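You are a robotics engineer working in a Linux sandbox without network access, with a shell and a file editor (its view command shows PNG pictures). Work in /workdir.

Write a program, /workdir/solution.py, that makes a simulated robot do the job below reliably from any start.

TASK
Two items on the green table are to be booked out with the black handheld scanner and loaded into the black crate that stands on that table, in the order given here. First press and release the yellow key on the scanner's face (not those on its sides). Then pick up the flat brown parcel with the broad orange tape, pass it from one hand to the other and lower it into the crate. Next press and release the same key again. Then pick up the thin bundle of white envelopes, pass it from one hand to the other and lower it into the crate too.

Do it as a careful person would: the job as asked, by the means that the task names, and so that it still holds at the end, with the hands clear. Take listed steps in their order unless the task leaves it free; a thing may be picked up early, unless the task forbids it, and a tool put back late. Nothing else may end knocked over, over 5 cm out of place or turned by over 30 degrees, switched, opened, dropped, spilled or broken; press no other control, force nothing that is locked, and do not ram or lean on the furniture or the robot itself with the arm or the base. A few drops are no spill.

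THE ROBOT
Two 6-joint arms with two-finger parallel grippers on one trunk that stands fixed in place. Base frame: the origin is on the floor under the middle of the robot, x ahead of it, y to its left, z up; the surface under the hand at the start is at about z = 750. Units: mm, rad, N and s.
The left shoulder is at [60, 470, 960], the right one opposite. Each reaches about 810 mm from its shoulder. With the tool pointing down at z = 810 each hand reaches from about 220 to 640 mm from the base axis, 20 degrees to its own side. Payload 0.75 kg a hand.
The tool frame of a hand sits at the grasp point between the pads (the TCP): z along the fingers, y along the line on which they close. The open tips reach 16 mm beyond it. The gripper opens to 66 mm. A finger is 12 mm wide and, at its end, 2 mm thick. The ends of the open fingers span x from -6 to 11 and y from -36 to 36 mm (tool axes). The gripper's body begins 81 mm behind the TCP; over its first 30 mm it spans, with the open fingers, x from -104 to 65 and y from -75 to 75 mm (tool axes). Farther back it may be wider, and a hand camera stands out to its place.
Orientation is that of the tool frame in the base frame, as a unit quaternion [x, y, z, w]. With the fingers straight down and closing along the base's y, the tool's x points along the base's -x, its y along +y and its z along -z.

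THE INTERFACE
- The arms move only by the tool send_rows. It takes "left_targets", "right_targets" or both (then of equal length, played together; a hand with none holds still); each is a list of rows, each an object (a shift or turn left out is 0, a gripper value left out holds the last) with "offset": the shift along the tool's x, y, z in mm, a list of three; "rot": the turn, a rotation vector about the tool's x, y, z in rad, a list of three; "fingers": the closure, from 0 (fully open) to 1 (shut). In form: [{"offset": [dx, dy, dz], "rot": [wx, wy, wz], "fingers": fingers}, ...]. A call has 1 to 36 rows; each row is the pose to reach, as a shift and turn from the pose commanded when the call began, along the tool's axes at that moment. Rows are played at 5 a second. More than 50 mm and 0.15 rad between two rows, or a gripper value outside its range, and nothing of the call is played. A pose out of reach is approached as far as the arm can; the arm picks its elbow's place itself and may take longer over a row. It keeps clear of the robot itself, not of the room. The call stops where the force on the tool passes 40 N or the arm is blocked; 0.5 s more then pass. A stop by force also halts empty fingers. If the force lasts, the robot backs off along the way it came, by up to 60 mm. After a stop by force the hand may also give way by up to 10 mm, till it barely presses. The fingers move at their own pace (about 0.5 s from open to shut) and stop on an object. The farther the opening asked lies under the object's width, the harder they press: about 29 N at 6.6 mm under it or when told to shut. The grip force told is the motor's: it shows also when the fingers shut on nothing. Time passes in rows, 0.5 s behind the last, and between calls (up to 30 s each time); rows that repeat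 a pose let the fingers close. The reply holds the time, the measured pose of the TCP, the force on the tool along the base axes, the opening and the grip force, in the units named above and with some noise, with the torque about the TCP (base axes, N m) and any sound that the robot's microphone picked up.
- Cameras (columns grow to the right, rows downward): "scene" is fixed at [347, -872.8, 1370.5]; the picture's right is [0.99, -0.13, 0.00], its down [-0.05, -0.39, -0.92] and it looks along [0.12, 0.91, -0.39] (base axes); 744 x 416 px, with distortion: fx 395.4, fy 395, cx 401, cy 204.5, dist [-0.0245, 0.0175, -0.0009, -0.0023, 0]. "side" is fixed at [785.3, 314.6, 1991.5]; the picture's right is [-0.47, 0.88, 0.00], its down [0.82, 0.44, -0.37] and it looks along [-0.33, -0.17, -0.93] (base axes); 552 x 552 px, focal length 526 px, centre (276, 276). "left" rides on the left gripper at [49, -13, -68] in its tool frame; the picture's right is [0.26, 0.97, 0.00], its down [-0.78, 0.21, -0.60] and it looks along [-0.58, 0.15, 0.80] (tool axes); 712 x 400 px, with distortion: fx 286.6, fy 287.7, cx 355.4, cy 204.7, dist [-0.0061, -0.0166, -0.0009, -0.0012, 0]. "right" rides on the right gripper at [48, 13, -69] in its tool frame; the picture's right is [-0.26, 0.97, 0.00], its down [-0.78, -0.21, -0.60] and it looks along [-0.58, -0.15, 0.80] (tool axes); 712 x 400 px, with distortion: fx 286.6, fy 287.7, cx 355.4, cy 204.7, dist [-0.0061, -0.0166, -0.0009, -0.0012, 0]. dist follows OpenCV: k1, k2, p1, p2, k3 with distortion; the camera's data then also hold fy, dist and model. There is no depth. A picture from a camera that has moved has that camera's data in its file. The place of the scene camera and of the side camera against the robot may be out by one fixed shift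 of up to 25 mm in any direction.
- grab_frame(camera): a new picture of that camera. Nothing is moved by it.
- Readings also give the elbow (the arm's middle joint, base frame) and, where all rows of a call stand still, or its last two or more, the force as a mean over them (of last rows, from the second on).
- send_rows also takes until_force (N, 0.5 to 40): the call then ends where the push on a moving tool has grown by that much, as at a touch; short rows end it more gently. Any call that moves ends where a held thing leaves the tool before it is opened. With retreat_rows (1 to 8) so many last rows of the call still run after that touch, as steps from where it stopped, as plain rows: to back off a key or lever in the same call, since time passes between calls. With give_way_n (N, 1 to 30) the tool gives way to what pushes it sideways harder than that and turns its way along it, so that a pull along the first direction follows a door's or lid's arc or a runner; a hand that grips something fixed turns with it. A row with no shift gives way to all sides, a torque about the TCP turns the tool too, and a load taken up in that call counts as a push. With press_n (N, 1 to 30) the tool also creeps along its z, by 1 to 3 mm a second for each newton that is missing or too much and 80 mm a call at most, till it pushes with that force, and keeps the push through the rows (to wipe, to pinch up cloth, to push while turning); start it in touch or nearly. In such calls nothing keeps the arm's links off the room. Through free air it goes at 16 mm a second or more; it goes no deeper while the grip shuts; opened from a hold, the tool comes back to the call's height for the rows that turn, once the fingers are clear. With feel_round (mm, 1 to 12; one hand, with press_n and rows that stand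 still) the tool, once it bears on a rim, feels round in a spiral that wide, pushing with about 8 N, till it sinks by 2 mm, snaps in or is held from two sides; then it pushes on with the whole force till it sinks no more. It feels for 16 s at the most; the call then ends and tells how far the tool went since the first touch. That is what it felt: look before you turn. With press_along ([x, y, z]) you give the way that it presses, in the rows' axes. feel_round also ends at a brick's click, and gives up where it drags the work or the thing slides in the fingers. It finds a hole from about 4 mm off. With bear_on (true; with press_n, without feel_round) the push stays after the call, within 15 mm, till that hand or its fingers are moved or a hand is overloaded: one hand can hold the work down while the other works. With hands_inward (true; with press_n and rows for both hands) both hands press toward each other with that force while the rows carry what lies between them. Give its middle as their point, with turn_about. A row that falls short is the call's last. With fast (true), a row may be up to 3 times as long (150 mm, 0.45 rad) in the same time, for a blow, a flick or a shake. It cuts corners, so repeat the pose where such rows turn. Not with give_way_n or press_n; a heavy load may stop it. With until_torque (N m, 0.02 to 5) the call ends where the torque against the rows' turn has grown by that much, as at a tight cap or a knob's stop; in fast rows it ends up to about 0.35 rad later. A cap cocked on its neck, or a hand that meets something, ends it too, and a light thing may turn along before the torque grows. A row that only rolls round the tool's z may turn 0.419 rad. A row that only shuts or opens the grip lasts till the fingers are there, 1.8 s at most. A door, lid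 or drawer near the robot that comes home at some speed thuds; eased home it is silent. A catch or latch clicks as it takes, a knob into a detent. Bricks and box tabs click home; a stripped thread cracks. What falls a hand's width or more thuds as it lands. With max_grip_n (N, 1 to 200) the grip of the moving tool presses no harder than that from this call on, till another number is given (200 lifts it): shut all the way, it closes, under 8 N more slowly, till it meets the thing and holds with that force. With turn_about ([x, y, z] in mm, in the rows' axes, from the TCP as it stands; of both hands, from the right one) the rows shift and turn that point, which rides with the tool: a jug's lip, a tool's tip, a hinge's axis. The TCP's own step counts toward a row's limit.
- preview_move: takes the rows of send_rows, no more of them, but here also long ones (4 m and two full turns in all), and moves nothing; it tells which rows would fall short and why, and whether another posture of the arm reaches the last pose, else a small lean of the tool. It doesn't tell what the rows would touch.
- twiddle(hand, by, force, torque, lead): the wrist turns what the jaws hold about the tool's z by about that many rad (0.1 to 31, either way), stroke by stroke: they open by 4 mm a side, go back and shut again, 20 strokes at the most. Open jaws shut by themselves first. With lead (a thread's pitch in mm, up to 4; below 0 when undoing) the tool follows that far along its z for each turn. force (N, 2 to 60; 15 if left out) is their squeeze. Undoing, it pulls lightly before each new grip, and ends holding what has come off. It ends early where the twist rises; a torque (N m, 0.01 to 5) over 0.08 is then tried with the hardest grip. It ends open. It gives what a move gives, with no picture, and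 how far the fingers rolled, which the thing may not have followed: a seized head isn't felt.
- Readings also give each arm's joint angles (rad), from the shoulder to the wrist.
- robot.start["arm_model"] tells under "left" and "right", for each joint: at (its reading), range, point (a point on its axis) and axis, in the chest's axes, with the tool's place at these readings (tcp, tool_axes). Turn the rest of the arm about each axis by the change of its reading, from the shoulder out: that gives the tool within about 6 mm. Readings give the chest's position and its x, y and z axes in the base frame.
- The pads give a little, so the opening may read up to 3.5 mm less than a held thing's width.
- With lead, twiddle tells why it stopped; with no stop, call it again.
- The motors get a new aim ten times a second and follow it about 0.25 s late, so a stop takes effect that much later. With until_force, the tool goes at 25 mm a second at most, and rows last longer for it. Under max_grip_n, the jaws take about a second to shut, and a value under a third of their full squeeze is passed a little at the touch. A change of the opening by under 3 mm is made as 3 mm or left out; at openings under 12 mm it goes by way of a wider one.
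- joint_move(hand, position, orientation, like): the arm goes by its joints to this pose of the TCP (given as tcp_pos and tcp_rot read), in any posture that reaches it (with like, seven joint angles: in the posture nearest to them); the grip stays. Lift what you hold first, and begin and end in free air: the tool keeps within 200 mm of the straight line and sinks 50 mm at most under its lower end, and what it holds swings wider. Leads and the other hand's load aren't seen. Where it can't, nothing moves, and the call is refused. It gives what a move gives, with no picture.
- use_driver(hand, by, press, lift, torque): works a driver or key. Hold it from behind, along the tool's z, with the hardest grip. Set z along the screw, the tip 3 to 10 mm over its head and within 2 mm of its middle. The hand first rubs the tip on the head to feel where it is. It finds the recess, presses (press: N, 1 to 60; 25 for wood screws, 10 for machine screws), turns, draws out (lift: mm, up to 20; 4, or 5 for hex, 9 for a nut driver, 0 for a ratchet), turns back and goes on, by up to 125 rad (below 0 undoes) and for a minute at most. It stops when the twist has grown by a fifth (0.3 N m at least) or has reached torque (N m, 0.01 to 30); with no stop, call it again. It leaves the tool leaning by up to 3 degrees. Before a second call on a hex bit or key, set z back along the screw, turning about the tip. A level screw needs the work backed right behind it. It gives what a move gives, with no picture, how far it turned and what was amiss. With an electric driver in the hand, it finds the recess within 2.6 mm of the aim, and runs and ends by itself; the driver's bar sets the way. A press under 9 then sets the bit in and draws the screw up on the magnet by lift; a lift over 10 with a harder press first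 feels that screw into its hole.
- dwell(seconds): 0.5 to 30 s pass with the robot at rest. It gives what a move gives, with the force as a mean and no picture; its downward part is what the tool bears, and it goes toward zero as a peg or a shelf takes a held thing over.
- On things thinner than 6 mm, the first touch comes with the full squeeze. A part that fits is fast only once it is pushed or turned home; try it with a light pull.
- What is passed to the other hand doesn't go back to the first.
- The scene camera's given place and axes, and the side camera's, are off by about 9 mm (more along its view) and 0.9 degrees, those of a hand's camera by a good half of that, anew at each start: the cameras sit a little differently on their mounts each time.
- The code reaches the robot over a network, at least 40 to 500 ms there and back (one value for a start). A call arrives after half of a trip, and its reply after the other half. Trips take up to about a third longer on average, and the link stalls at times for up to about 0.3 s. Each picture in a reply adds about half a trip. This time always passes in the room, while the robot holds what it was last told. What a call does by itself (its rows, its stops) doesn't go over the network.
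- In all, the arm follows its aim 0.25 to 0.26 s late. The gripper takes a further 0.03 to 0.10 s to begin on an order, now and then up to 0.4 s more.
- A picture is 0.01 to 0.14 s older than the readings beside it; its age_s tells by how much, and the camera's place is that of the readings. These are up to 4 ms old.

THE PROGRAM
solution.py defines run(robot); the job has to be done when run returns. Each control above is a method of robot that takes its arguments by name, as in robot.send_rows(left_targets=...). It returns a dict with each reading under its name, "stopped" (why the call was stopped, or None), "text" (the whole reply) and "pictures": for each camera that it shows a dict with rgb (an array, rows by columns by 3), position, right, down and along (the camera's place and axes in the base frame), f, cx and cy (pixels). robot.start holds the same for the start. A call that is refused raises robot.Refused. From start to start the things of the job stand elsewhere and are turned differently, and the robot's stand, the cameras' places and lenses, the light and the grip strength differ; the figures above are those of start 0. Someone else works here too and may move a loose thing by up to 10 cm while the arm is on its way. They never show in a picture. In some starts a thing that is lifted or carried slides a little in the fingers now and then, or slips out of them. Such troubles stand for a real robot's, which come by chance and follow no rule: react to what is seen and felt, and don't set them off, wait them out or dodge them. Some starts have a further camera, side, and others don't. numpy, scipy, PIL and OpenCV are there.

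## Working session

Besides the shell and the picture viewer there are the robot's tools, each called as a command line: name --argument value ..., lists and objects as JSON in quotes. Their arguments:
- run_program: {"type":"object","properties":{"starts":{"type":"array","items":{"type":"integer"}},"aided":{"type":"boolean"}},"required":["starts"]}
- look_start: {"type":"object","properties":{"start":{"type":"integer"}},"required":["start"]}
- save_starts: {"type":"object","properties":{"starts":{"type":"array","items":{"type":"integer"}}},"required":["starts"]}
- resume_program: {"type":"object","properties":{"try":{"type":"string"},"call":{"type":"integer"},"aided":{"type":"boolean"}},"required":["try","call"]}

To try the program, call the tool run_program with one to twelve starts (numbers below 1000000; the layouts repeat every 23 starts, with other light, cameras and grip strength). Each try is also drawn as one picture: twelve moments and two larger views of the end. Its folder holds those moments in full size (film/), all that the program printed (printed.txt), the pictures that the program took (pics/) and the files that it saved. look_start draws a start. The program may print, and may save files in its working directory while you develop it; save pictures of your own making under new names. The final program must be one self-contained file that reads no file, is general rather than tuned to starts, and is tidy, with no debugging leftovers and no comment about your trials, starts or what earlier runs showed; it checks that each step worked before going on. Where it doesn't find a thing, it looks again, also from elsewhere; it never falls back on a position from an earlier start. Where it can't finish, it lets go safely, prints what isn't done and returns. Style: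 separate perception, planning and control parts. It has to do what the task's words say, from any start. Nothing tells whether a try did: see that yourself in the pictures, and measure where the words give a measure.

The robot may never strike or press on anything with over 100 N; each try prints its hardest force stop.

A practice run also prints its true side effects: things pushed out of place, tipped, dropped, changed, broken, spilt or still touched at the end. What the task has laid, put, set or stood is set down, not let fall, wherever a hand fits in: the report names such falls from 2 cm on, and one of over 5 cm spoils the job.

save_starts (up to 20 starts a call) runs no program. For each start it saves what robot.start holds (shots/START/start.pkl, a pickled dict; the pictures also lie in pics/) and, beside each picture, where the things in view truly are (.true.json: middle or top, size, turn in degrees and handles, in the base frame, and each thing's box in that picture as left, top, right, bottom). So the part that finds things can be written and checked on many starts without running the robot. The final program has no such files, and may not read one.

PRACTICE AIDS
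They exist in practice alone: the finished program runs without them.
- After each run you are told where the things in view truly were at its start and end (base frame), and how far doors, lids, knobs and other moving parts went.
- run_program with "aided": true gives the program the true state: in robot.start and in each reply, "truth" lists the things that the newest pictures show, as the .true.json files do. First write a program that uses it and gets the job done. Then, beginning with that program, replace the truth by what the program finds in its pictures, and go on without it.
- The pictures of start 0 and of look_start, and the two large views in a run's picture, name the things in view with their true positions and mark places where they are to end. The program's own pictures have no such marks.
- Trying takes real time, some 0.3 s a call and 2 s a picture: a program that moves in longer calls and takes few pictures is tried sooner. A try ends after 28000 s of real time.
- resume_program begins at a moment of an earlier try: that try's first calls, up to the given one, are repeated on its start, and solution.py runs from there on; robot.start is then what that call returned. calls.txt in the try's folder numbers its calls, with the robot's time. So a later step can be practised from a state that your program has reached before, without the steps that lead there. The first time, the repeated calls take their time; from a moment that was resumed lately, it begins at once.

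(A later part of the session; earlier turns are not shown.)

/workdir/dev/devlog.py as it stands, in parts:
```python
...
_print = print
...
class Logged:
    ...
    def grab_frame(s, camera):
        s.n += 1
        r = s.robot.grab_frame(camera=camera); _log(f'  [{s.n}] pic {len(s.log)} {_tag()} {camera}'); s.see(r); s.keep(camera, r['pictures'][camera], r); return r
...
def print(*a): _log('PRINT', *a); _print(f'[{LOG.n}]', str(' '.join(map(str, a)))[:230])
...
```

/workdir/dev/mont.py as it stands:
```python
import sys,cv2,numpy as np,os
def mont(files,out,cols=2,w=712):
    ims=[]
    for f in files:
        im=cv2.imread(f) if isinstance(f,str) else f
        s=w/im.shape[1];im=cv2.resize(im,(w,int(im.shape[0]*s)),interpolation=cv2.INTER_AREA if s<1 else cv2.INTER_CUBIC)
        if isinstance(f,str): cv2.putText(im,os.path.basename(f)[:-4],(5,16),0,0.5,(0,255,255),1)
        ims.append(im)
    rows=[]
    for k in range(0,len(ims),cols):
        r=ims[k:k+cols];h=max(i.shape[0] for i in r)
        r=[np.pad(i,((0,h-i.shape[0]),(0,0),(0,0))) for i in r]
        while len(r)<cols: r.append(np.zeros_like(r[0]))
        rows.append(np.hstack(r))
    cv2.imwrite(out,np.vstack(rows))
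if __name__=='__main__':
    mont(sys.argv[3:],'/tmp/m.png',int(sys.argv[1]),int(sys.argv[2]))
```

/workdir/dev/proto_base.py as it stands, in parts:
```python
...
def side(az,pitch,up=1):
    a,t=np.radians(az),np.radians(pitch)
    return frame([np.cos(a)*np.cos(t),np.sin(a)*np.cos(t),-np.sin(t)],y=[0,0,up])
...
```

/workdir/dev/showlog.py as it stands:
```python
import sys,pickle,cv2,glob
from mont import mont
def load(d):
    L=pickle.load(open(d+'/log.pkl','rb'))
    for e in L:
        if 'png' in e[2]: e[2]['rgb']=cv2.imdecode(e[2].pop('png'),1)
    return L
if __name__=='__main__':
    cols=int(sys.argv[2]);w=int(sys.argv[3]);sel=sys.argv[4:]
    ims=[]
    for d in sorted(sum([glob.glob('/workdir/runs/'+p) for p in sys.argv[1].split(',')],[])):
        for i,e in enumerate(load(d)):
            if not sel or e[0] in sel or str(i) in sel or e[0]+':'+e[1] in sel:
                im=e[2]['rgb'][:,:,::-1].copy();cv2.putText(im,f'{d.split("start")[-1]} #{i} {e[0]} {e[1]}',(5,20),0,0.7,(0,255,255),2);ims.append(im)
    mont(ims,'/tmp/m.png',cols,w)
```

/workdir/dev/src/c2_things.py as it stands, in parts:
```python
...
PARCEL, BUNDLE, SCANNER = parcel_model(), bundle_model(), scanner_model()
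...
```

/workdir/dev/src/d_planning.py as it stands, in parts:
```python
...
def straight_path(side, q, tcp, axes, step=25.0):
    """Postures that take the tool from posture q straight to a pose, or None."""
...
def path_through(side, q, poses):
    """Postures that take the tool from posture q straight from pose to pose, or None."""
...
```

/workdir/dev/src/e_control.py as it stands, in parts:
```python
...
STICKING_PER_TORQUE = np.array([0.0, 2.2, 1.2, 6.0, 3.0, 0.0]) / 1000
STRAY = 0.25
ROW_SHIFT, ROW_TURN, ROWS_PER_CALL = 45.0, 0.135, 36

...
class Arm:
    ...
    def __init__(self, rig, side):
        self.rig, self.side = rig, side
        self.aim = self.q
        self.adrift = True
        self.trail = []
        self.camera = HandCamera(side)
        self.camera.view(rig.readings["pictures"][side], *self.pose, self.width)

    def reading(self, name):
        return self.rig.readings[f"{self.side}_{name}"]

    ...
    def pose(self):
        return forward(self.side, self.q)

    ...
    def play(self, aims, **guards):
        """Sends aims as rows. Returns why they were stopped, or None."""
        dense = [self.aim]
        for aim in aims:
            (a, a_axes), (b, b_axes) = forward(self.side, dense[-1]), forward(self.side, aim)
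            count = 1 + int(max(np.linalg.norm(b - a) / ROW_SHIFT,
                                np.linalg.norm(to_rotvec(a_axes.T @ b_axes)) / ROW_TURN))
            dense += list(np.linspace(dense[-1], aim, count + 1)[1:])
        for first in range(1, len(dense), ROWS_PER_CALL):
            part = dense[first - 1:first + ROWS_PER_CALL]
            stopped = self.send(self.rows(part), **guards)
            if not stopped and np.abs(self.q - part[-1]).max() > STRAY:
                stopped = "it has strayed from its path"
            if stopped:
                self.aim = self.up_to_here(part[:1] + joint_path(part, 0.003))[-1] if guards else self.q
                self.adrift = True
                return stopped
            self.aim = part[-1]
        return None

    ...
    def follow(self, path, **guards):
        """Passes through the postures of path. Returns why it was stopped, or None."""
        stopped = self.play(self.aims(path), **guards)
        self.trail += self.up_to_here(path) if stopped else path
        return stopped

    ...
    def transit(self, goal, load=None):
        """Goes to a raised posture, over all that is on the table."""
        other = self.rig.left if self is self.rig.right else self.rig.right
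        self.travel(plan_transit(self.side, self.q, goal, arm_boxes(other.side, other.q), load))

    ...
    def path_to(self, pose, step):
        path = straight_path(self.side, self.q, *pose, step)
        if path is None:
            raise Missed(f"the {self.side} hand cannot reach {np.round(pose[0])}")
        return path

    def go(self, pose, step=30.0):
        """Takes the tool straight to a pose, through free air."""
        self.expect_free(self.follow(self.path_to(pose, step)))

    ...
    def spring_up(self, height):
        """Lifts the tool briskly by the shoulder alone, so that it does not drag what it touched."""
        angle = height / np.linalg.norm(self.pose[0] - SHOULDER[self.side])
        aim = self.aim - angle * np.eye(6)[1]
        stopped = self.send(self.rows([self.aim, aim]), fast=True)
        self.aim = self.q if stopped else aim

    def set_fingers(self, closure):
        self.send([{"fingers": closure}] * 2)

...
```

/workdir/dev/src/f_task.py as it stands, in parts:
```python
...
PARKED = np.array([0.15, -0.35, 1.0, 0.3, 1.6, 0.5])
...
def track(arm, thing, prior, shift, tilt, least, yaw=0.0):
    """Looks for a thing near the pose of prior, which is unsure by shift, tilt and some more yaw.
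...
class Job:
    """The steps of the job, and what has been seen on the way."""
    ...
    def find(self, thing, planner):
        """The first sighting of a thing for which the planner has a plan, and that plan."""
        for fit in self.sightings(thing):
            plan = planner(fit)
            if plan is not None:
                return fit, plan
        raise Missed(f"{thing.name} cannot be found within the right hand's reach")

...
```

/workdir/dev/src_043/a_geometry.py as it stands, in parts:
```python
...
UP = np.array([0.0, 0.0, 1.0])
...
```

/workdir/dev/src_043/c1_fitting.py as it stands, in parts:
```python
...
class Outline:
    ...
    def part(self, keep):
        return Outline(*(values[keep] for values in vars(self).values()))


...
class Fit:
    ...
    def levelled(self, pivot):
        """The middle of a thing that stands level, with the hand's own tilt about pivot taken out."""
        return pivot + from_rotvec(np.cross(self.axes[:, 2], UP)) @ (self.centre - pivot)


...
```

run_program --starts '[5026,5027,5028,5029,5030,5031,5032,5033,5034,5035,5036,5043]' --aided false

```text
start 5026: the program ran to its end; ended at 276 s after 125 calls; force stops 0; side effects: none; picture: runs/046_start5026/film.png
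truly, at the start (base frame, mm): front scan key middle [410.0, -189.0, 770.0], slid to -0.0 (shut 0.0, open 1.0); orange-taped parcel middle [330.0, -400.0, 890.0], turned -90.0 degrees; upper black crate middle [525.0, 228.0, 901.0], turned -162.0 degrees; bundle of envelopes middle [616.0, -170.0, 848.0], turned 0.0 degrees; big parcel middle [608.0, -438.0, 988.0], turned -66.0 degrees; small upright parcel middle [330.0, -400.0, 812.0], turned -90.0 degrees; square parcel middle [596.0, -424.0, 839.0], turned -60.0 degrees
truly, at the end (base frame, mm): front scan key middle [410.0, -189.0, 770.0], slid to -0.0 (shut 0.0, open 1.0); orange-taped parcel middle [586.0, 216.0, 772.0], turned 29.0 degrees; upper black crate middle [525.0, 228.0, 901.0], turned -162.0 degrees; bundle of envelopes middle [648.0, 225.0, 794.0], turned -162.0 degrees; big parcel middle [608.0, -438.0, 988.0], turned -66.0 degrees
truly, parts that move: front scan key slides from 0 (shut) to 1 (open) mm: -0 at the start, -0 to 1.1 on the way, -0 at the end; left scan key slides from 0 (shut) to 1 (open) mm: -0 at the start, -0 to -0 on the way, -0 at the end; right scan key slides from 0 (shut) to 1 (open) mm: -0 at the start, -0 to -0 on the way, -0 at the end; scanner power key slides from 0 (shut) to 1 (open) mm: -0 at the start, -0 to -0 on the way, -0 at the end

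start 5027: the program ran to its end; ended at 288 s after 130 calls; force stops 0; side effects: none; picture: runs/046_start5027/film.png
truly, at the start (base frame, mm): front scan key middle [460.0, -139.0, 770.0], slid to -0.0 (shut 0.0, open 1.0); orange-taped parcel middle [380.0, -350.0, 890.0], turned -90.0 degrees; upper black crate middle [677.0, 257.0, 901.0], turned -168.0 degrees; bundle of envelopes middle [666.0, -120.0, 848.0], turned 0.0 degrees; small upright parcel middle [380.0, -350.0, 812.0], turned -90.0 degrees; big parcel middle [658.0, -388.0, 988.0], turned -66.0 degrees
truly, at the end (base frame, mm): front scan key middle [460.0, -139.0, 770.0], slid to -0.0 (shut 0.0, open 1.0); orange-taped parcel middle [665.0, 245.0, 772.0], turned -19.0 degrees; upper black crate middle [677.0, 257.0, 901.0], turned -168.0 degrees; bundle of envelopes middle [719.0, 237.0, 794.0], turned 161.0 degrees; big parcel middle [658.0, -388.0, 988.0], turned -66.0 degrees
truly, parts that move: front scan key slides from 0 (shut) to 1 (open) mm: -0 at the start, -0 to 0.9 on the way, -0 at the end; left scan key slides from 0 (shut) to 1 (open) mm: -0 at the start, -0 to -0 on the way, -0 at the end; right scan key slides from 0 (shut) to 1 (open) mm: -0 at the start, -0 to -0 on the way, -0 at the end; scanner power key slides from 0 (shut) to 1 (open) mm: -0 at the start, -0 to -0 on the way, -0 at the end

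start 5028: the program ran to its end; ended at 289 s after 133 calls; force stops 0; side effects: none; picture: runs/046_start5028/film.png
truly, at the start (base frame, mm): front scan key middle [460.0, -139.0, 770.0], slid to -0.0 (shut 0.0, open 1.0); orange-taped parcel middle [380.0, -350.0, 890.0], turned -90.0 degrees; upper black crate middle [489.0, 225.0, 901.0], turned 176.0 degrees; bundle of envelopes middle [666.0, -120.0, 848.0], turned 0.0 degrees; small upright parcel middle [380.0, -350.0, 812.0], turned -90.0 degrees; big parcel middle [658.0, -388.0, 988.0], turned -66.0 degrees
truly, at the end (base frame, mm): front scan key middle [460.0, -139.0, 770.0], slid to -0.0 (shut 0.0, open 1.0); orange-taped parcel middle [544.0, 246.0, 772.0], turned 21.0 degrees; upper black crate middle [489.0, 225.0, 901.0], turned 176.0 degrees; bundle of envelopes middle [595.0, 270.0, 794.0], turned -161.0 degrees; big parcel middle [658.0, -388.0, 988.0], turned -66.0 degrees
truly, parts that move: front scan key slides from 0 (shut) to 1 (open) mm: -0 at the start, -0 to 1.2 on the way, -0 at the end; left scan key slides from 0 (shut) to 1 (open) mm: -0 at the start, -0 to -0 on the way, -0 at the end; right scan key slides from 0 (shut) to 1 (open) mm: -0 at the start, -0 to -0 on the way, -0 at the end; scanner power key slides from 0 (shut) to 1 (open) mm: -0 at the start, -0 to -0 on the way, -0 at the end

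start 5029: the program ran to its end; ended at 256 s after 126 calls; force stops 0; side effects: none; picture: runs/046_start5029/film.png
truly, at the start (base frame, mm): front scan key middle [410.0, -89.0, 770.0], slid to -0.0 (shut 0.0, open 1.0); orange-taped parcel middle [330.0, -300.0, 890.0], turned -90.0 degrees; upper black crate middle [601.0, 360.0, 901.0], turned 158.0 degrees; bundle of envelopes middle [616.0, -70.0, 848.0], turned 0.0 degrees; big parcel middle [608.0, -338.0, 988.0], turned -66.0 degrees; small upright parcel middle [330.0, -300.0, 812.0], turned -90.0 degrees
truly, at the end (base frame, mm): front scan key middle [410.0, -89.0, 770.0], slid to -0.0 (shut 0.0, open 1.0); orange-taped parcel middle [612.0, 319.0, 772.0], turned -22.0 degrees; upper black crate middle [601.0, 360.0, 901.0], turned 158.0 degrees; bundle of envelopes middle [699.0, 336.0, 794.0], turned -172.0 degrees; big parcel middle [608.0, -338.0, 988.0], turned -66.0 degrees
truly, parts that move: front scan key slides from 0 (shut) to 1 (open) mm: -0 at the start, -0 to 1 on the way, -0 at the end; left scan key slides from 0 (shut) to 1 (open) mm: -0 at the start, -0 to -0 on the way, -0 at the end; right scan key slides from 0 (shut) to 1 (open) mm: -0 at the start, -0 to -0 on the way, -0 at the end; scanner power key slides from 0 (shut) to 1 (open) mm: -0 at the start, -0 to -0 on the way, -0 at the end

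start 5030: the program ran to its end; ended at 276 s after 127 calls; force stops 0; side effects: none; picture: runs/046_start5030/film.png
truly, at the start (base frame, mm): front scan key middle [460.0, -139.0, 770.0], slid to -0.0 (shut 0.0, open 1.0); orange-taped parcel middle [380.0, -350.0, 890.0], turned -90.0 degrees; upper black crate middle [635.0, 310.0, 901.0], turned 107.0 degrees; bundle of envelopes middle [666.0, -120.0, 848.0], turned 0.0 degrees; small upright parcel middle [380.0, -350.0, 812.0], turned -90.0 degrees; big parcel middle [658.0, -388.0, 988.0], turned -66.0 degrees
truly, at the end (base frame, mm): front scan key middle [460.0, -139.0, 770.0], slid to -0.0 (shut 0.0, open 1.0); orange-taped parcel middle [595.0, 315.0, 772.0], turned -75.0 degrees; upper black crate middle [635.0, 310.0, 901.0], turned 107.0 degrees; bundle of envelopes middle [648.0, 270.0, 794.0], turned 113.0 degrees; big parcel middle [658.0, -388.0, 988.0], turned -66.0 degrees
truly, parts that move: front scan key slides from 0 (shut) to 1 (open) mm: -0 at the start, -0 to 1.2 on the way, -0 at the end; left scan key slides from 0 (shut) to 1 (open) mm: -0 at the start, -0 to -0 on the way, -0 at the end; right scan key slides from 0 (shut) to 1 (open) mm: -0 at the start, -0 to -0 on the way, -0 at the end; scanner power key slides from 0 (shut) to 1 (open) mm: -0 at the start, -0 to -0 on the way, -0 at the end

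start 5031: the program ran to its end; ended at 289 s after 132 calls; force stops 0; side effects: none; picture: runs/046_start5031/film.png
truly, at the start (base frame, mm): front scan key middle [460.0, -189.0, 770.0], slid to -0.0 (shut 0.0, open 1.0); orange-taped parcel middle [380.0, -400.0, 890.0], turned -90.0 degrees; upper black crate middle [521.0, 275.0, 901.0], turned -178.0 degrees; bundle of envelopes middle [666.0, -170.0, 848.0], turned 0.0 degrees; small upright parcel middle [380.0, -400.0, 812.0], turned -90.0 degrees; big parcel middle [658.0, -438.0, 988.0], turned -66.0 degrees
truly, at the end (base frame, mm): front scan key middle [460.0, -189.0, 770.0], slid to -0.0 (shut 0.0, open 1.0); orange-taped parcel middle [564.0, 273.0, 772.0], turned 22.0 degrees; upper black crate middle [521.0, 275.0, 901.0], turned -178.0 degrees; bundle of envelopes middle [624.0, 303.0, 794.0], turned -159.0 degrees; big parcel middle [658.0, -438.0, 988.0], turned -66.0 degrees
truly, parts that move: front scan key slides from 0 (shut) to 1 (open) mm: -0 at the start, -0 to 1.2 on the way, -0 at the end; left scan key slides from 0 (shut) to 1 (open) mm: -0 at the start, -0 to -0 on the way, -0 at the end; right scan key slides from 0 (shut) to 1 (open) mm: -0 at the start, -0 to -0 on the way, -0 at the end; scanner power key slides from 0 (shut) to 1 (open) mm: -0 at the start, -0 to -0 on the way, -0 at the end

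start 5032: the program ran to its end; ended at 282 s after 130 calls; force stops 0; side effects: none; picture: runs/046_start5032/film.png
truly, at the start (base frame, mm): front scan key middle [460.0, -139.0, 770.0], slid to -0.0 (shut 0.0, open 1.0); orange-taped parcel middle [380.0, -350.0, 890.0], turned -90.0 degrees; upper black crate middle [552.0, 323.0, 901.0], turned -103.0 degrees; bundle of envelopes middle [666.0, -120.0, 848.0], turned 0.0 degrees; small upright parcel middle [380.0, -350.0, 812.0], turned -90.0 degrees; big parcel middle [658.0, -388.0, 988.0], turned -66.0 degrees
truly, at the end (base frame, mm): front scan key middle [460.0, -139.0, 770.0], slid to -0.0 (shut 0.0, open 1.0); orange-taped parcel middle [555.0, 278.0, 772.0], turned -93.0 degrees; upper black crate middle [552.0, 323.0, 901.0], turned -103.0 degrees; bundle of envelopes middle [568.0, 392.0, 792.0], turned -102.0 degrees; big parcel middle [658.0, -388.0, 988.0], turned -66.0 degrees
truly, parts that move: front scan key slides from 0 (shut) to 1 (open) mm: -0 at the start, -0 to 1.2 on the way, -0 at the end; left scan key slides from 0 (shut) to 1 (open) mm: -0 at the start, -0 to -0 on the way, -0 at the end; right scan key slides from 0 (shut) to 1 (open) mm: -0 at the start, -0 to -0 on the way, -0 at the end; scanner power key slides from 0 (shut) to 1 (open) mm: -0 at the start, -0 to -0 on the way, -0 at the end

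start 5033: the program ran to its end; ended at 327 s after 128 calls; force stops 0; side effects: none; picture: runs/046_start5033/film.png
truly, at the start (base frame, mm): front scan key middle [460.0, -189.0, 770.0], slid to -0.0 (shut 0.0, open 1.0); orange-taped parcel middle [380.0, -400.0, 890.0], turned -90.0 degrees; upper black crate middle [608.0, 316.0, 901.0], turned -169.0 degrees; bundle of envelopes middle [666.0, -170.0, 848.0], turned 0.0 degrees; small upright parcel middle [380.0, -400.0, 812.0], turned -90.0 degrees; big parcel middle [658.0, -438.0, 988.0], turned -66.0 degrees
truly, at the end (base frame, mm): front scan key middle [460.0, -189.0, 770.0], slid to -0.0 (shut 0.0, open 1.0); orange-taped parcel middle [650.0, 336.0, 772.0], turned 25.0 degrees; upper black crate middle [608.0, 316.0, 901.0], turned -169.0 degrees; bundle of envelopes middle [706.0, 355.0, 794.0], turned -154.0 degrees; big parcel middle [658.0, -438.0, 988.0], turned -66.0 degrees
truly, parts that move: front scan key slides from 0 (shut) to 1 (open) mm: -0 at the start, -0 to 1.2 on the way, -0 at the end; left scan key slides from 0 (shut) to 1 (open) mm: -0 at the start, -0 to -0 on the way, -0 at the end; right scan key slides from 0 (shut) to 1 (open) mm: -0 at the start, -0 to -0 on the way, -0 at the end; scanner power key slides from 0 (shut) to 1 (open) mm: -0 at the start, -0 to -0 on the way, -0 at the end

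start 5034: the program ran to its end; ended at 302 s after 133 calls; force stops 0; side effects: none; picture: runs/046_start5034/film.png
truly, at the start (base frame, mm): front scan key middle [460.0, -189.0, 770.0], slid to -0.0 (shut 0.0, open 1.0); orange-taped parcel middle [380.0, -400.0, 890.0], turned -90.0 degrees; upper black crate middle [500.0, 176.0, 901.0], turned -3.0 degrees; bundle of envelopes middle [666.0, -170.0, 848.0], turned 0.0 degrees; small upright parcel middle [380.0, -400.0, 812.0], turned -90.0 degrees; big parcel middle [658.0, -438.0, 988.0], turned -66.0 degrees
truly, at the end (base frame, mm): front scan key middle [460.0, -189.0, 770.0], slid to -0.0 (shut 0.0, open 1.0); orange-taped parcel middle [558.0, 182.0, 772.0], turned 2.0 degrees; upper black crate middle [500.0, 176.0, 901.0], turned -3.0 degrees; bundle of envelopes middle [615.0, 149.0, 794.0], turned 177.0 degrees; big parcel middle [658.0, -438.0, 988.0], turned -66.0 degrees
truly, parts that move: front scan key slides from 0 (shut) to 1 (open) mm: -0 at the start, -0 to 1.2 on the way, -0 at the end; left scan key slides from 0 (shut) to 1 (open) mm: -0 at the start, -0 to -0 on the way, -0 at the end; right scan key slides from 0 (shut) to 1 (open) mm: -0 at the start, -0 to -0 on the way, -0 at the end; scanner power key slides from 0 (shut) to 1 (open) mm: -0 at the start, -0 to -0 on the way, -0 at the end

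start 5035: the program ran to its end; ended at 268 s after 131 calls; force stops 0; side effects: none; picture: runs/046_start5035/film.png
truly, at the start (base frame, mm): front scan key middle [460.0, -139.0, 770.0], slid to -0.0 (shut 0.0, open 1.0); orange-taped parcel middle [380.0, -350.0, 890.0], turned -90.0 degrees; upper black crate middle [606.0, 356.0, 901.0], turned 173.0 degrees; bundle of envelopes middle [666.0, -120.0, 848.0], turned 0.0 degrees; small upright parcel middle [380.0, -350.0, 812.0], turned -90.0 degrees; big parcel middle [658.0, -388.0, 988.0], turned -66.0 degrees
truly, at the end (base frame, mm): front scan key middle [460.0, -139.0, 770.0], slid to -0.0 (shut 0.0, open 1.0); orange-taped parcel middle [669.0, 331.0, 772.0], turned -9.0 degrees; upper black crate middle [606.0, 356.0, 901.0], turned 173.0 degrees; bundle of envelopes middle [719.0, 329.0, 794.0], turned 173.0 degrees; big parcel middle [658.0, -388.0, 988.0], turned -66.0 degrees
truly, parts that move: front scan key slides from 0 (shut) to 1 (open) mm: -0 at the start, -0 to 1.2 on the way, -0 at the end; left scan key slides from 0 (shut) to 1 (open) mm: -0 at the start, -0 to -0 on the way, -0 at the end; right scan key slides from 0 (shut) to 1 (open) mm: -0 at the start, -0 to -0 on the way, -0 at the end; scanner power key slides from 0 (shut) to 1 (open) mm: -0 at the start, -0 to -0 on the way, -0 at the end
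[126] Trying again, as the left arm was stopped: it has strayed from its path.

start 5036: the program ran to its end; ended at 309 s after 135 calls; force stops 0; side effects: none; picture: runs/046_start5036/film.png
truly, at the start (base frame, mm): front scan key middle [460.0, -139.0, 770.0], slid to -0.0 (shut 0.0, open 1.0); orange-taped parcel middle [380.0, -350.0, 890.0], turned -90.0 degrees; upper black crate middle [622.0, 318.0, 901.0], turned 111.0 degrees; bundle of envelopes middle [666.0, -120.0, 848.0], turned 0.0 degrees; small upright parcel middle [380.0, -350.0, 812.0], turned -90.0 degrees; big parcel middle [658.0, -388.0, 988.0], turned -66.0 degrees
truly, at the end (base frame, mm): front scan key middle [460.0, -139.0, 770.0], slid to -0.0 (shut 0.0, open 1.0); orange-taped parcel middle [637.0, 348.0, 772.0], turned -57.0 degrees; upper black crate middle [622.0, 318.0, 901.0], turned 111.0 degrees; bundle of envelopes middle [669.0, 300.0, 794.0], turned 124.0 degrees; big parcel middle [658.0, -388.0, 988.0], turned -66.0 degrees
truly, parts that move: front scan key slides from 0 (shut) to 1 (open) mm: -0 at the start, -0 to 1.2 on the way, -0 at the end; left scan key slides from 0 (shut) to 1 (open) mm: -0 at the start, -0 to -0 on the way, -0 at the end; right scan key slides from 0 (shut) to 1 (open) mm: -0 at the start, -0 to -0 on the way, -0 at the end; scanner power key slides from 0 (shut) to 1 (open) mm: -0 at the start, -0 to -0 on the way, -0 at the end

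start 5043: the program ran to its end; ended at 275 s after 128 calls; force stops 0; side effects: none; picture: runs/046_start5043/film.png
truly, at the start (base frame, mm): front scan key middle [460.0, -139.0, 770.0], slid to -0.0 (shut 0.0, open 1.0); orange-taped parcel middle [380.0, -350.0, 890.0], turned -90.0 degrees; upper black crate middle [489.0, 271.0, 901.0], turned 13.0 degrees; bundle of envelopes middle [666.0, -120.0, 848.0], turned 0.0 degrees; small upright parcel middle [380.0, -350.0, 812.0], turned -90.0 degrees; big parcel middle [658.0, -388.0, 988.0], turned -66.0 degrees
truly, at the end (base frame, mm): front scan key middle [460.0, -139.0, 770.0], slid to -0.0 (shut 0.0, open 1.0); orange-taped parcel middle [561.0, 290.0, 772.0], turned 15.0 degrees; upper black crate middle [490.0, 271.0, 901.0], turned 13.0 degrees; bundle of envelopes middle [600.0, 305.0, 794.0], turned -167.0 degrees; big parcel middle [658.0, -388.0, 988.0], turned -66.0 degrees
truly, parts that move: front scan key slides from 0 (shut) to 1 (open) mm: -0 at the start, -0 to 1.2 on the way, -0 at the end; left scan key slides from 0 (shut) to 1 (open) mm: -0 at the start, -0 to -0 on the way, -0 at the end; right scan key slides from 0 (shut) to 1 (open) mm: -0 at the start, -0 to -0 on the way, -0 at the end; scanner power key slides from 0 (shut) to 1 (open) mm: -0 at the start, -0 to -0 on the way, -0 at the end
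```

```bash
cd /workdir/dev; python audit.py '../runs/046_*' 2>&1 | cut -c1-220 | tr '\n' ';'; echo; n=$(grep -n "strayed" ../runs/046_start5035/log.txt | head -1 | cut -d: -f1); sed -n "$((n-8)),$((n+12))p" ../runs/046_start5035/log.txt | cut -c1-200; grep -h "DEV\|RISEN" ../runs/046_*/log.txt | sort -k2 | tail -4; python - <<'E'
import json,glob
f=glob.glob('/workdir/shots/*/pics/*side.true.json')[0]
d=json.load(open(f)); d=d if isinstance(d,list) else d.get('things',d)
print([t for t in d if 'front' in t['name']])
E
```

```text
046_start5026 | clk 1,1 | touch2;046_start5027 | clk 1,1 | touch6;046_start5028 | clk 1,1 | touch4;046_start5029 | clk 1,1 | touch4;046_start5030 | clk 1,1 | touch6;046_start5031 | clk 1,1 | touch2;046_start5032 | clk 1,1 | touch4;046_start5033 | clk 1,1 | touch4;046_start5034 | clk 1,1 | touch2;046_start5035 | clk 1,1 | touch2;046_start5036 | clk 1,1 | touch6;046_start5043 | clk 1,1 | touch4;
      DEV 0.104
[123] 246.9 set_down.e send_ l p=[544.8, 337.1, 1225.3] F=[-0.2, -2.2, -8.8] w=65.8 
      DEV 0.208
[124] 250.8 seen_in_crate.e send_ l p=[467.0, 399.9, 1239.1] F=[2.3, -1.6, -6.7] w=65.8 
      DEV 0.207
  [125] pic 31 seen_in_crate.e left
      FIT search bundle sup 0.99 seen 0.99 [722.1 319.8 803.1] yaw 172 up [0.7 0.7]
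[126] 257.1 put_in_crate.e send_ l p=[306.4, 373.8, 1361.5] F=[1.7, 0.9, -10.7] w=65.8 
      STOP it has strayed from its path
PRINT Trying again, as the left arm was stopped: it has strayed from its path.
[127] 258.1 put_in_crate.e send_ l p=[305.8, 373.7, 1362.0] F=[2.0, 1.5, -9.0] w=65.8 
[128] 258.9 seen_in_crate.e joint l p=[305.7, 373.6, 1362.0] F=[0.0, -1.4, 3.9] w=65.8 
[129] 262.6 seen_in_crate.e send_ l p=[445.5, 421.6, 1194.9] F=[-10.8, -3.6, -10.4] w=65.8 
  [130] pic 32 seen_in_crate.e left
      FIT search bundle sup 0.93 seen 0.69 [721.4 320.5 804.4] yaw 173 up [-0.4  1.5]
[131] 267.5 put_in_crate.e send_ l p=[332.0, 369.2, 1379.6] F=[0.8, 2.9, -7.5] w=65.8 
      DEV 0.100
      DEV 0.104
      DEV 0.207
      DEV 0.208
[{'name': 'front scan key', 'centre': [460.0, -189.0, 770.0], 'handles': [[460.0, -189.0, 771.0]], 'moves': 'slides', 'axis': [0.0, 0.0, -1.0], 'now': -0.0, 'shut_open': [0.0, 1.0]}]
```

```bash
cd /workdir/dev; n=$(grep -n "strayed" ../runs/046_start5035/log.txt | head -1 | cut -d: -f1); sed -n "$((n-24)),$((n-6))p" ../runs/046_start5035/log.txt | cut -c1-230; grep -c "DEV" ../runs/04[36]_*/log.txt | grep -v ":0"; python - <<'E'
from showlog import load
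L=load('/workdir/runs/046_start5035')
for e in L[-4:]: print(e[0],e[1],e[3]['left_joint angles'])
E
```

```text
[110] 215.1 close_on.e send_ l p=[340.3, 73.0, 1222.0] F=[-6.6, 5.8, -1.7] w=13.3 
[111] 216.5 hand_over.e send_ r p=[340.2, -92.2, 1226.6] F=[5.2, 4.5, -3.5] w=66.0 
[112] 218.1 hand_over.e send_ r p=[340.0, -152.1, 1223.6] F=[10.9, 6.9, 3.2] w=66.0 
[113] 219.7 hand_over.e send_ r p=[342.4, -213.7, 1296.1] F=[-9.5, -1.0, -9.8] w=66.0 
      PLAN down rest [687.3 339.4 763. ] -9 touch [692.6 338.6 918.9] finish [607.4 352.  866.2] q [ 2.2  6.7 10.  -0.4  8.6 16.5]
[114] 224.6 set_down.e send_ l p=[564.2, 334.8, 1228.2] F=[-17.0, 2.0, -14.8] w=13.3 
[115] 230.5 recheck_crate.e send_ r p=[460.0, -213.7, 1264.7] F=[-9.0, -7.6, -9.9] w=66.0 
  [116] pic 30 recheck_crate.e right
      FIT fit_near upper  sup 0.86 seen 0.89 [602.6 364.4 912.5] yaw -7 up [-0.7 -1.1] d [-0.1 -0.1 -1. ]
[117] 233.3 set_down.e send_ l p=[692.2, 338.1, 960.0] F=[-21.9, 5.6, -3.3] w=13.3 
[118] 234.6 guide_down.e send_ l p=[691.3, 337.6, 937.4] F=[4.5, -0.8, 5.6] w=13.3 
[119] 237.6 guide_down.e send_ l p=[696.0, 336.8, 904.6] F=[3.9, -0.3, 13.3] w=14.3 
[120] 239.6 guide_down.e send_ l p=[696.1, 336.4, 904.8] F=[-7.6, 1.9, -1.4] w=65.8 
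[121] 242.2 guide_down.e send_ l p=[606.2, 352.8, 861.3] F=[18.5, -4.6, -4.8] w=65.8 
      DEV 0.100
[122] 244.5 guide_down.e send_ l p=[596.9, 353.7, 926.8] F=[4.9, -1.3, -5.5] w=65.8 
      DEV 0.104
[123] 246.9 set_down.e send_ l p=[544.8, 337.1, 1225.3] F=[-0.2, -2.2, -8.8] w=65.8 
      DEV 0.208
../runs/043_start5014/log.txt:1
../runs/043_start5015/log.txt:1
../runs/043_start5017/log.txt:1
../runs/043_start5019/log.txt:1
../runs/043_start5020/log.txt:1
../runs/043_start5023/log.txt:1
../runs/043_start5025/log.txt:1
../runs/046_start5027/log.txt:2
../runs/046_start5028/log.txt:1
../runs/046_start5029/log.txt:2
../runs/046_start5030/log.txt:4
../runs/046_start5032/log.txt:1
../runs/046_start5035/log.txt:5
../runs/046_start5036/log.txt:2
../runs/046_start5043/log.txt:1
close_on.e left [0.447, -0.168, 0.0, 1.932, 1.7, 1.119, -0.253]
recheck_crate.e right [0.138, 0.119, 0.0, 1.1, 0.365, 1.1, 1.126]
seen_in_crate.e left [0.012, -0.188, 0.0, 1.374, 0.354, 1.236, 2.178]
seen_in_crate.e left [-0.148, 0.009, 0.0, 1.213, 0.56, 1.716, 0.997]
```

```bash
cd /workdir; cat > solution.py <<'E'
def run(robot):
    t = robot.start["text"]
    print("\n".join(l for l in t.split("\n") if not l.startswith(("right", "chest")))[:1500])
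E
```

```text
(no output)
```

resume_program --try "runs/046_start5035" --call 119

```text
start 5035: the program ran to its end; ended at 238 s after 0 calls; force stops 0; side effects: envelope bundle is still touched; picture: runs/047_start5035/film.png
truly, at the start (base frame, mm): front scan key middle [460.0, -139.0, 770.0], slid to -0.0 (shut 0.0, open 1.0); orange-taped parcel middle [380.0, -350.0, 890.0], turned -90.0 degrees; upper black crate middle [606.0, 356.0, 901.0], turned 173.0 degrees; bundle of envelopes middle [666.0, -120.0, 848.0], turned 0.0 degrees; small upright parcel middle [380.0, -350.0, 812.0], turned -90.0 degrees; big parcel middle [658.0, -388.0, 988.0], turned -66.0 degrees
truly, at the end (base frame, mm): front scan key middle [460.0, -139.0, 770.0], slid to -0.0 (shut 0.0, open 1.0); orange-taped parcel middle [671.0, 331.0, 772.0], turned -9.0 degrees; upper black crate middle [606.0, 356.0, 901.0], turned 173.0 degrees; bundle of envelopes middle [747.0, 326.0, 844.0], turned 171.0 degrees; big parcel middle [658.0, -388.0, 988.0], turned -66.0 degrees
truly, parts that move: front scan key slides from 0 (shut) to 1 (open) mm: -0 at the start, -0 to 1.2 on the way, -0 at the end; left scan key slides from 0 (shut) to 1 (open) mm: -0 at the start, -0 to -0 on the way, -0 at the end
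clock: 237.6
left_tcp_pos: [696.0, 336.7, 904.8]
left_tcp_rot: [-0.62, 0.72, -0.237, 0.202]
left_wrist_force: [4.6, -0.7, 11.4]
left_ft_torque: [-0.18, -0.12, -0.03]
left_width: 14.3
left_gripper_force: 22.9
left_joint angles: [0.218, 0.719, 0.0, 1.124, -0.059, 0.665, 1.672]
left_elbow: [296.8, 417.9, 1146.2]
left joints allow a turn about the tool's z of: [4.712, -1.396]
```

```bash
cd /workdir/dev; python - <<'E'
def sub(p,*pairs):
    s=open(p).read()
    for a,b in pairs:
        assert s.count(a)==1,a
        s=s.replace(a,b)
    open(p,'w').write(s)
sub('src/e_control.py',("""            if not stopped and np.abs(self.q - part[-1]).max() > STRAY:
                stopped = "it has strayed from its path"
""","""            off_aim = np.abs(self.q - part[-1]).max()
            if not stopped and off_aim > STRAY:
                stopped = "it has strayed from its path"
            self.adrift |= bool(stopped or off_aim > DRIFT)
"""),("""                self.adrift = True
                return stopped
""","""                return stopped
"""),("STRAY = 0.25\n","""# Farther off its aim than DRIFT, an arm is aimed anew before it travels on; farther than STRAY, it halts.
DRIFT, STRAY = 0.075, 0.25
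"""))
E
cat > t_key7.py <<'E'

def _now(arm):
    r = LOG.robot.grab_frame(camera='right')
    return next((t['now'] for t in r['truth'] if t['name'].startswith('front')), np.nan)
def _do(self):
    arm = self.right; res = []; rnd = np.random.default_rng(1); d0 = []; d1 = []; fz = []
    for block in range(BLOCKS):
        scanner, (axes, tip) = self.find(SCANNER, plan_key_hand)
        lookout = arm.pose; off = np.zeros(3)
        def over_key(high, point=tip):
            key = scanner.levelled(arm.pose[0] + arm.pose[1] @ point)
            return key + off + high * UP - axes @ point, axes
        for high, step, shift, tilt in ((150, 30, 14, 0.05), (80, 30, 7, 0.04), (40, 10, 3, 0.03)):
            arm.go(over_key(high, tip * [1, 0, 1]), step=step)
            scanner = track(arm, SCANNER, scanner, shift, tilt, 0.8)
        arm.set_fingers(0.5)
        for rep in range(REPS):
            off = rnd.uniform(-1, 1, 3)
            arm.follow(list(path_through('right', arm.q, [over_key(45), over_key(28)])[1:]))
            arm.go(over_key(11), step=7)
            c0 = self.rig.clicks
            path = arm.path_to(over_key(4), 3.5); path += straight_path('right', path[-1], *over_key(-25), 2.5)
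            aims = iter(arm.aims(path))
            for aim in aims:
                arm.play([aim])
                if self.rig.clicks > c0: break
            c1 = self.rig.clicks
            if block == 0: d0.append(_now(arm))
            arm.play([next(aims, arm.aim)]); fz.append(arm.reading('wrist_force')[2])
            if block == 0: d1.append(_now(arm))
            c2 = self.rig.clicks
            arm.spring_up(130)
            res.append(f"{c1 - c0}{c2 - c1}{self.rig.clicks - c2}")
        arm.set_fingers(0); arm.follow(arm.path_to(lookout, 40)); del LOG.log[9:]
    from collections import Counter
    _print(dict(Counter(res)), 'at click', sorted(Counter(d0).items()), 'after', sorted(Counter(d1).items()), 'Fz', min(fz), max(fz))
    arm.transit(PARKED)
Job.steps = lambda self: [('keys', _do, self)]
ATTEMPTS = 1
BLOCKS, REPS = 3, 22
E
./build.sh devlog.py t_key7.py; python -c "import ast;ast.parse(open('/workdir/solution.py').read())"
```

```text
(no output)
```

run_program --starts '[5027,5029,2020,5015]' --aided true

```text
start 5027: the program ran to its end; ended at 1104 s after 1006 calls; force stops 0; side effects: none; picture: runs/048_start5027/film.png
truly, at the start (base frame, mm): front scan key middle [460.0, -139.0, 770.0], slid to -0.0 (shut 0.0, open 1.0); orange-taped parcel middle [380.0, -350.0, 890.0], turned -90.0 degrees; upper black crate middle [677.0, 257.0, 901.0], turned -168.0 degrees; bundle of envelopes middle [666.0, -120.0, 848.0], turned 0.0 degrees; small upright parcel middle [380.0, -350.0, 812.0], turned -90.0 degrees; big parcel middle [658.0, -388.0, 988.0], turned -66.0 degrees
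truly, at the end (base frame, mm): front scan key middle [470.0, -130.0, 770.0], slid to -0.0 (shut 0.0, open 1.0); orange-taped parcel middle [380.0, -350.0, 890.0], turned -90.0 degrees; upper black crate middle [677.0, 257.0, 901.0], turned -168.0 degrees; bundle of envelopes middle [666.0, -120.0, 848.0], turned 0.0 degrees
truly, parts that move: front scan key slides from 0 (shut) to 1 (open) mm: -0 at the start, -0 to 1.2 on the way, -0 at the end; left scan key slides from 0 (shut) to 1 (open) mm: -0 at the start, -0 to -0 on the way, -0 at the end
{'100': 47, '200': 2, '000': 17} at click [(0.8, 2), (0.9, 4), (1.0, 3), (1.2, 13)] after [(1.2, 22)] Fz 7.6 30.3

start 5029: the program ran to its end; ended at 712 s after 812 calls; force stops 0; side effects: none; picture: runs/048_start5029/film.png
truly, at the start (base frame, mm): front scan key middle [410.0, -89.0, 770.0], slid to -0.0 (shut 0.0, open 1.0); orange-taped parcel middle [330.0, -300.0, 890.0], turned -90.0 degrees; upper black crate middle [601.0, 360.0, 901.0], turned 158.0 degrees; bundle of envelopes middle [616.0, -70.0, 848.0], turned 0.0 degrees; big parcel middle [608.0, -338.0, 988.0], turned -66.0 degrees; small upright parcel middle [330.0, -300.0, 812.0], turned -90.0 degrees
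truly, at the end (base frame, mm): front scan key middle [411.0, -88.0, 770.0], slid to -0.0 (shut 0.0, open 1.0); orange-taped parcel middle [330.0, -300.0, 890.0], turned -90.0 degrees; upper black crate middle [601.0, 360.0, 901.0], turned 158.0 degrees; bundle of envelopes middle [616.0, -70.0, 848.0], turned 0.0 degrees
truly, parts that move: front scan key slides from 0 (shut) to 1 (open) mm: -0 at the start, -0 to 1.2 on the way, -0 at the end; left scan key slides from 0 (shut) to 1 (open) mm: -0 at the start, -0 to -0 on the way, -0 at the end
{'100': 63, '200': 3} at click [(0.7, 1), (0.8, 3), (0.9, 1), (1.0, 3), (1.1, 4), (1.2, 10)] after [(1.2, 22)] Fz 6.6 12.4

start 2020: the program ran to its end; ended at 996 s after 1023 calls; force stops 0; side effects: none; picture: runs/048_start2020/film.png
truly, at the start (base frame, mm): front scan key middle [460.0, -189.0, 770.0], slid to -0.0 (shut 0.0, open 1.0); orange-taped parcel middle [380.0, -400.0, 890.0], turned -90.0 degrees; upper black crate middle [608.0, 316.0, 901.0], turned -169.0 degrees; bundle of envelopes middle [666.0, -170.0, 848.0], turned 0.0 degrees; small upright parcel middle [380.0, -400.0, 812.0], turned -90.0 degrees; big parcel middle [658.0, -438.0, 988.0], turned -66.0 degrees
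truly, at the end (base frame, mm): front scan key middle [463.0, -187.0, 770.0], slid to -0.0 (shut 0.0, open 1.0); orange-taped parcel middle [380.0, -400.0, 890.0], turned -90.0 degrees; upper black crate middle [608.0, 316.0, 901.0], turned -169.0 degrees; bundle of envelopes middle [666.0, -170.0, 848.0], turned 0.0 degrees
truly, parts that move: front scan key slides from 0 (shut) to 1 (open) mm: -0 at the start, -0 to 1.2 on the way, -0 at the end; left scan key slides from 0 (shut) to 1 (open) mm: -0 at the start, -0 to -0 on the way, -0 at the end
{'100': 51, '000': 15} at click [(0.9, 1), (1.0, 1), (1.1, 1), (1.2, 19)] after [(1.2, 22)] Fz 4.0 13.2

start 5015: the program ran to its end; ended at 1057 s after 833 calls; force stops 0; side effects: none; picture: runs/048_start5015/film.png
truly, at the start (base frame, mm): front scan key middle [410.0, -89.0, 770.0], slid to -0.0 (shut 0.0, open 1.0); orange-taped parcel middle [330.0, -300.0, 890.0], turned -90.0 degrees; upper black crate middle [573.0, 378.0, 901.0], turned -95.0 degrees; bundle of envelopes middle [616.0, -70.0, 848.0], turned 0.0 degrees; big parcel middle [608.0, -338.0, 988.0], turned -66.0 degrees; small upright parcel middle [330.0, -300.0, 812.0], turned -90.0 degrees
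truly, at the end (base frame, mm): front scan key middle [412.0, -88.0, 770.0], slid to -0.0 (shut 0.0, open 1.0); orange-taped parcel middle [330.0, -300.0, 890.0], turned -90.0 degrees; upper black crate middle [573.0, 378.0, 901.0], turned -95.0 degrees; bundle of envelopes middle [616.0, -70.0, 848.0], turned 0.0 degrees
truly, parts that move: front scan key slides from 0 (shut) to 1 (open) mm: -0 at the start, -0 to 1.2 on the way, -0 at the end; left scan key slides from 0 (shut) to 1 (open) mm: -0 at the start, -0 to -0 on the way, -0 at the end
{'100': 63, '200': 3} at click [(0.8, 2), (0.9, 1), (1.0, 2), (1.1, 1), (1.2, 16)] after [(1.2, 22)] Fz 5.8 13.1
```

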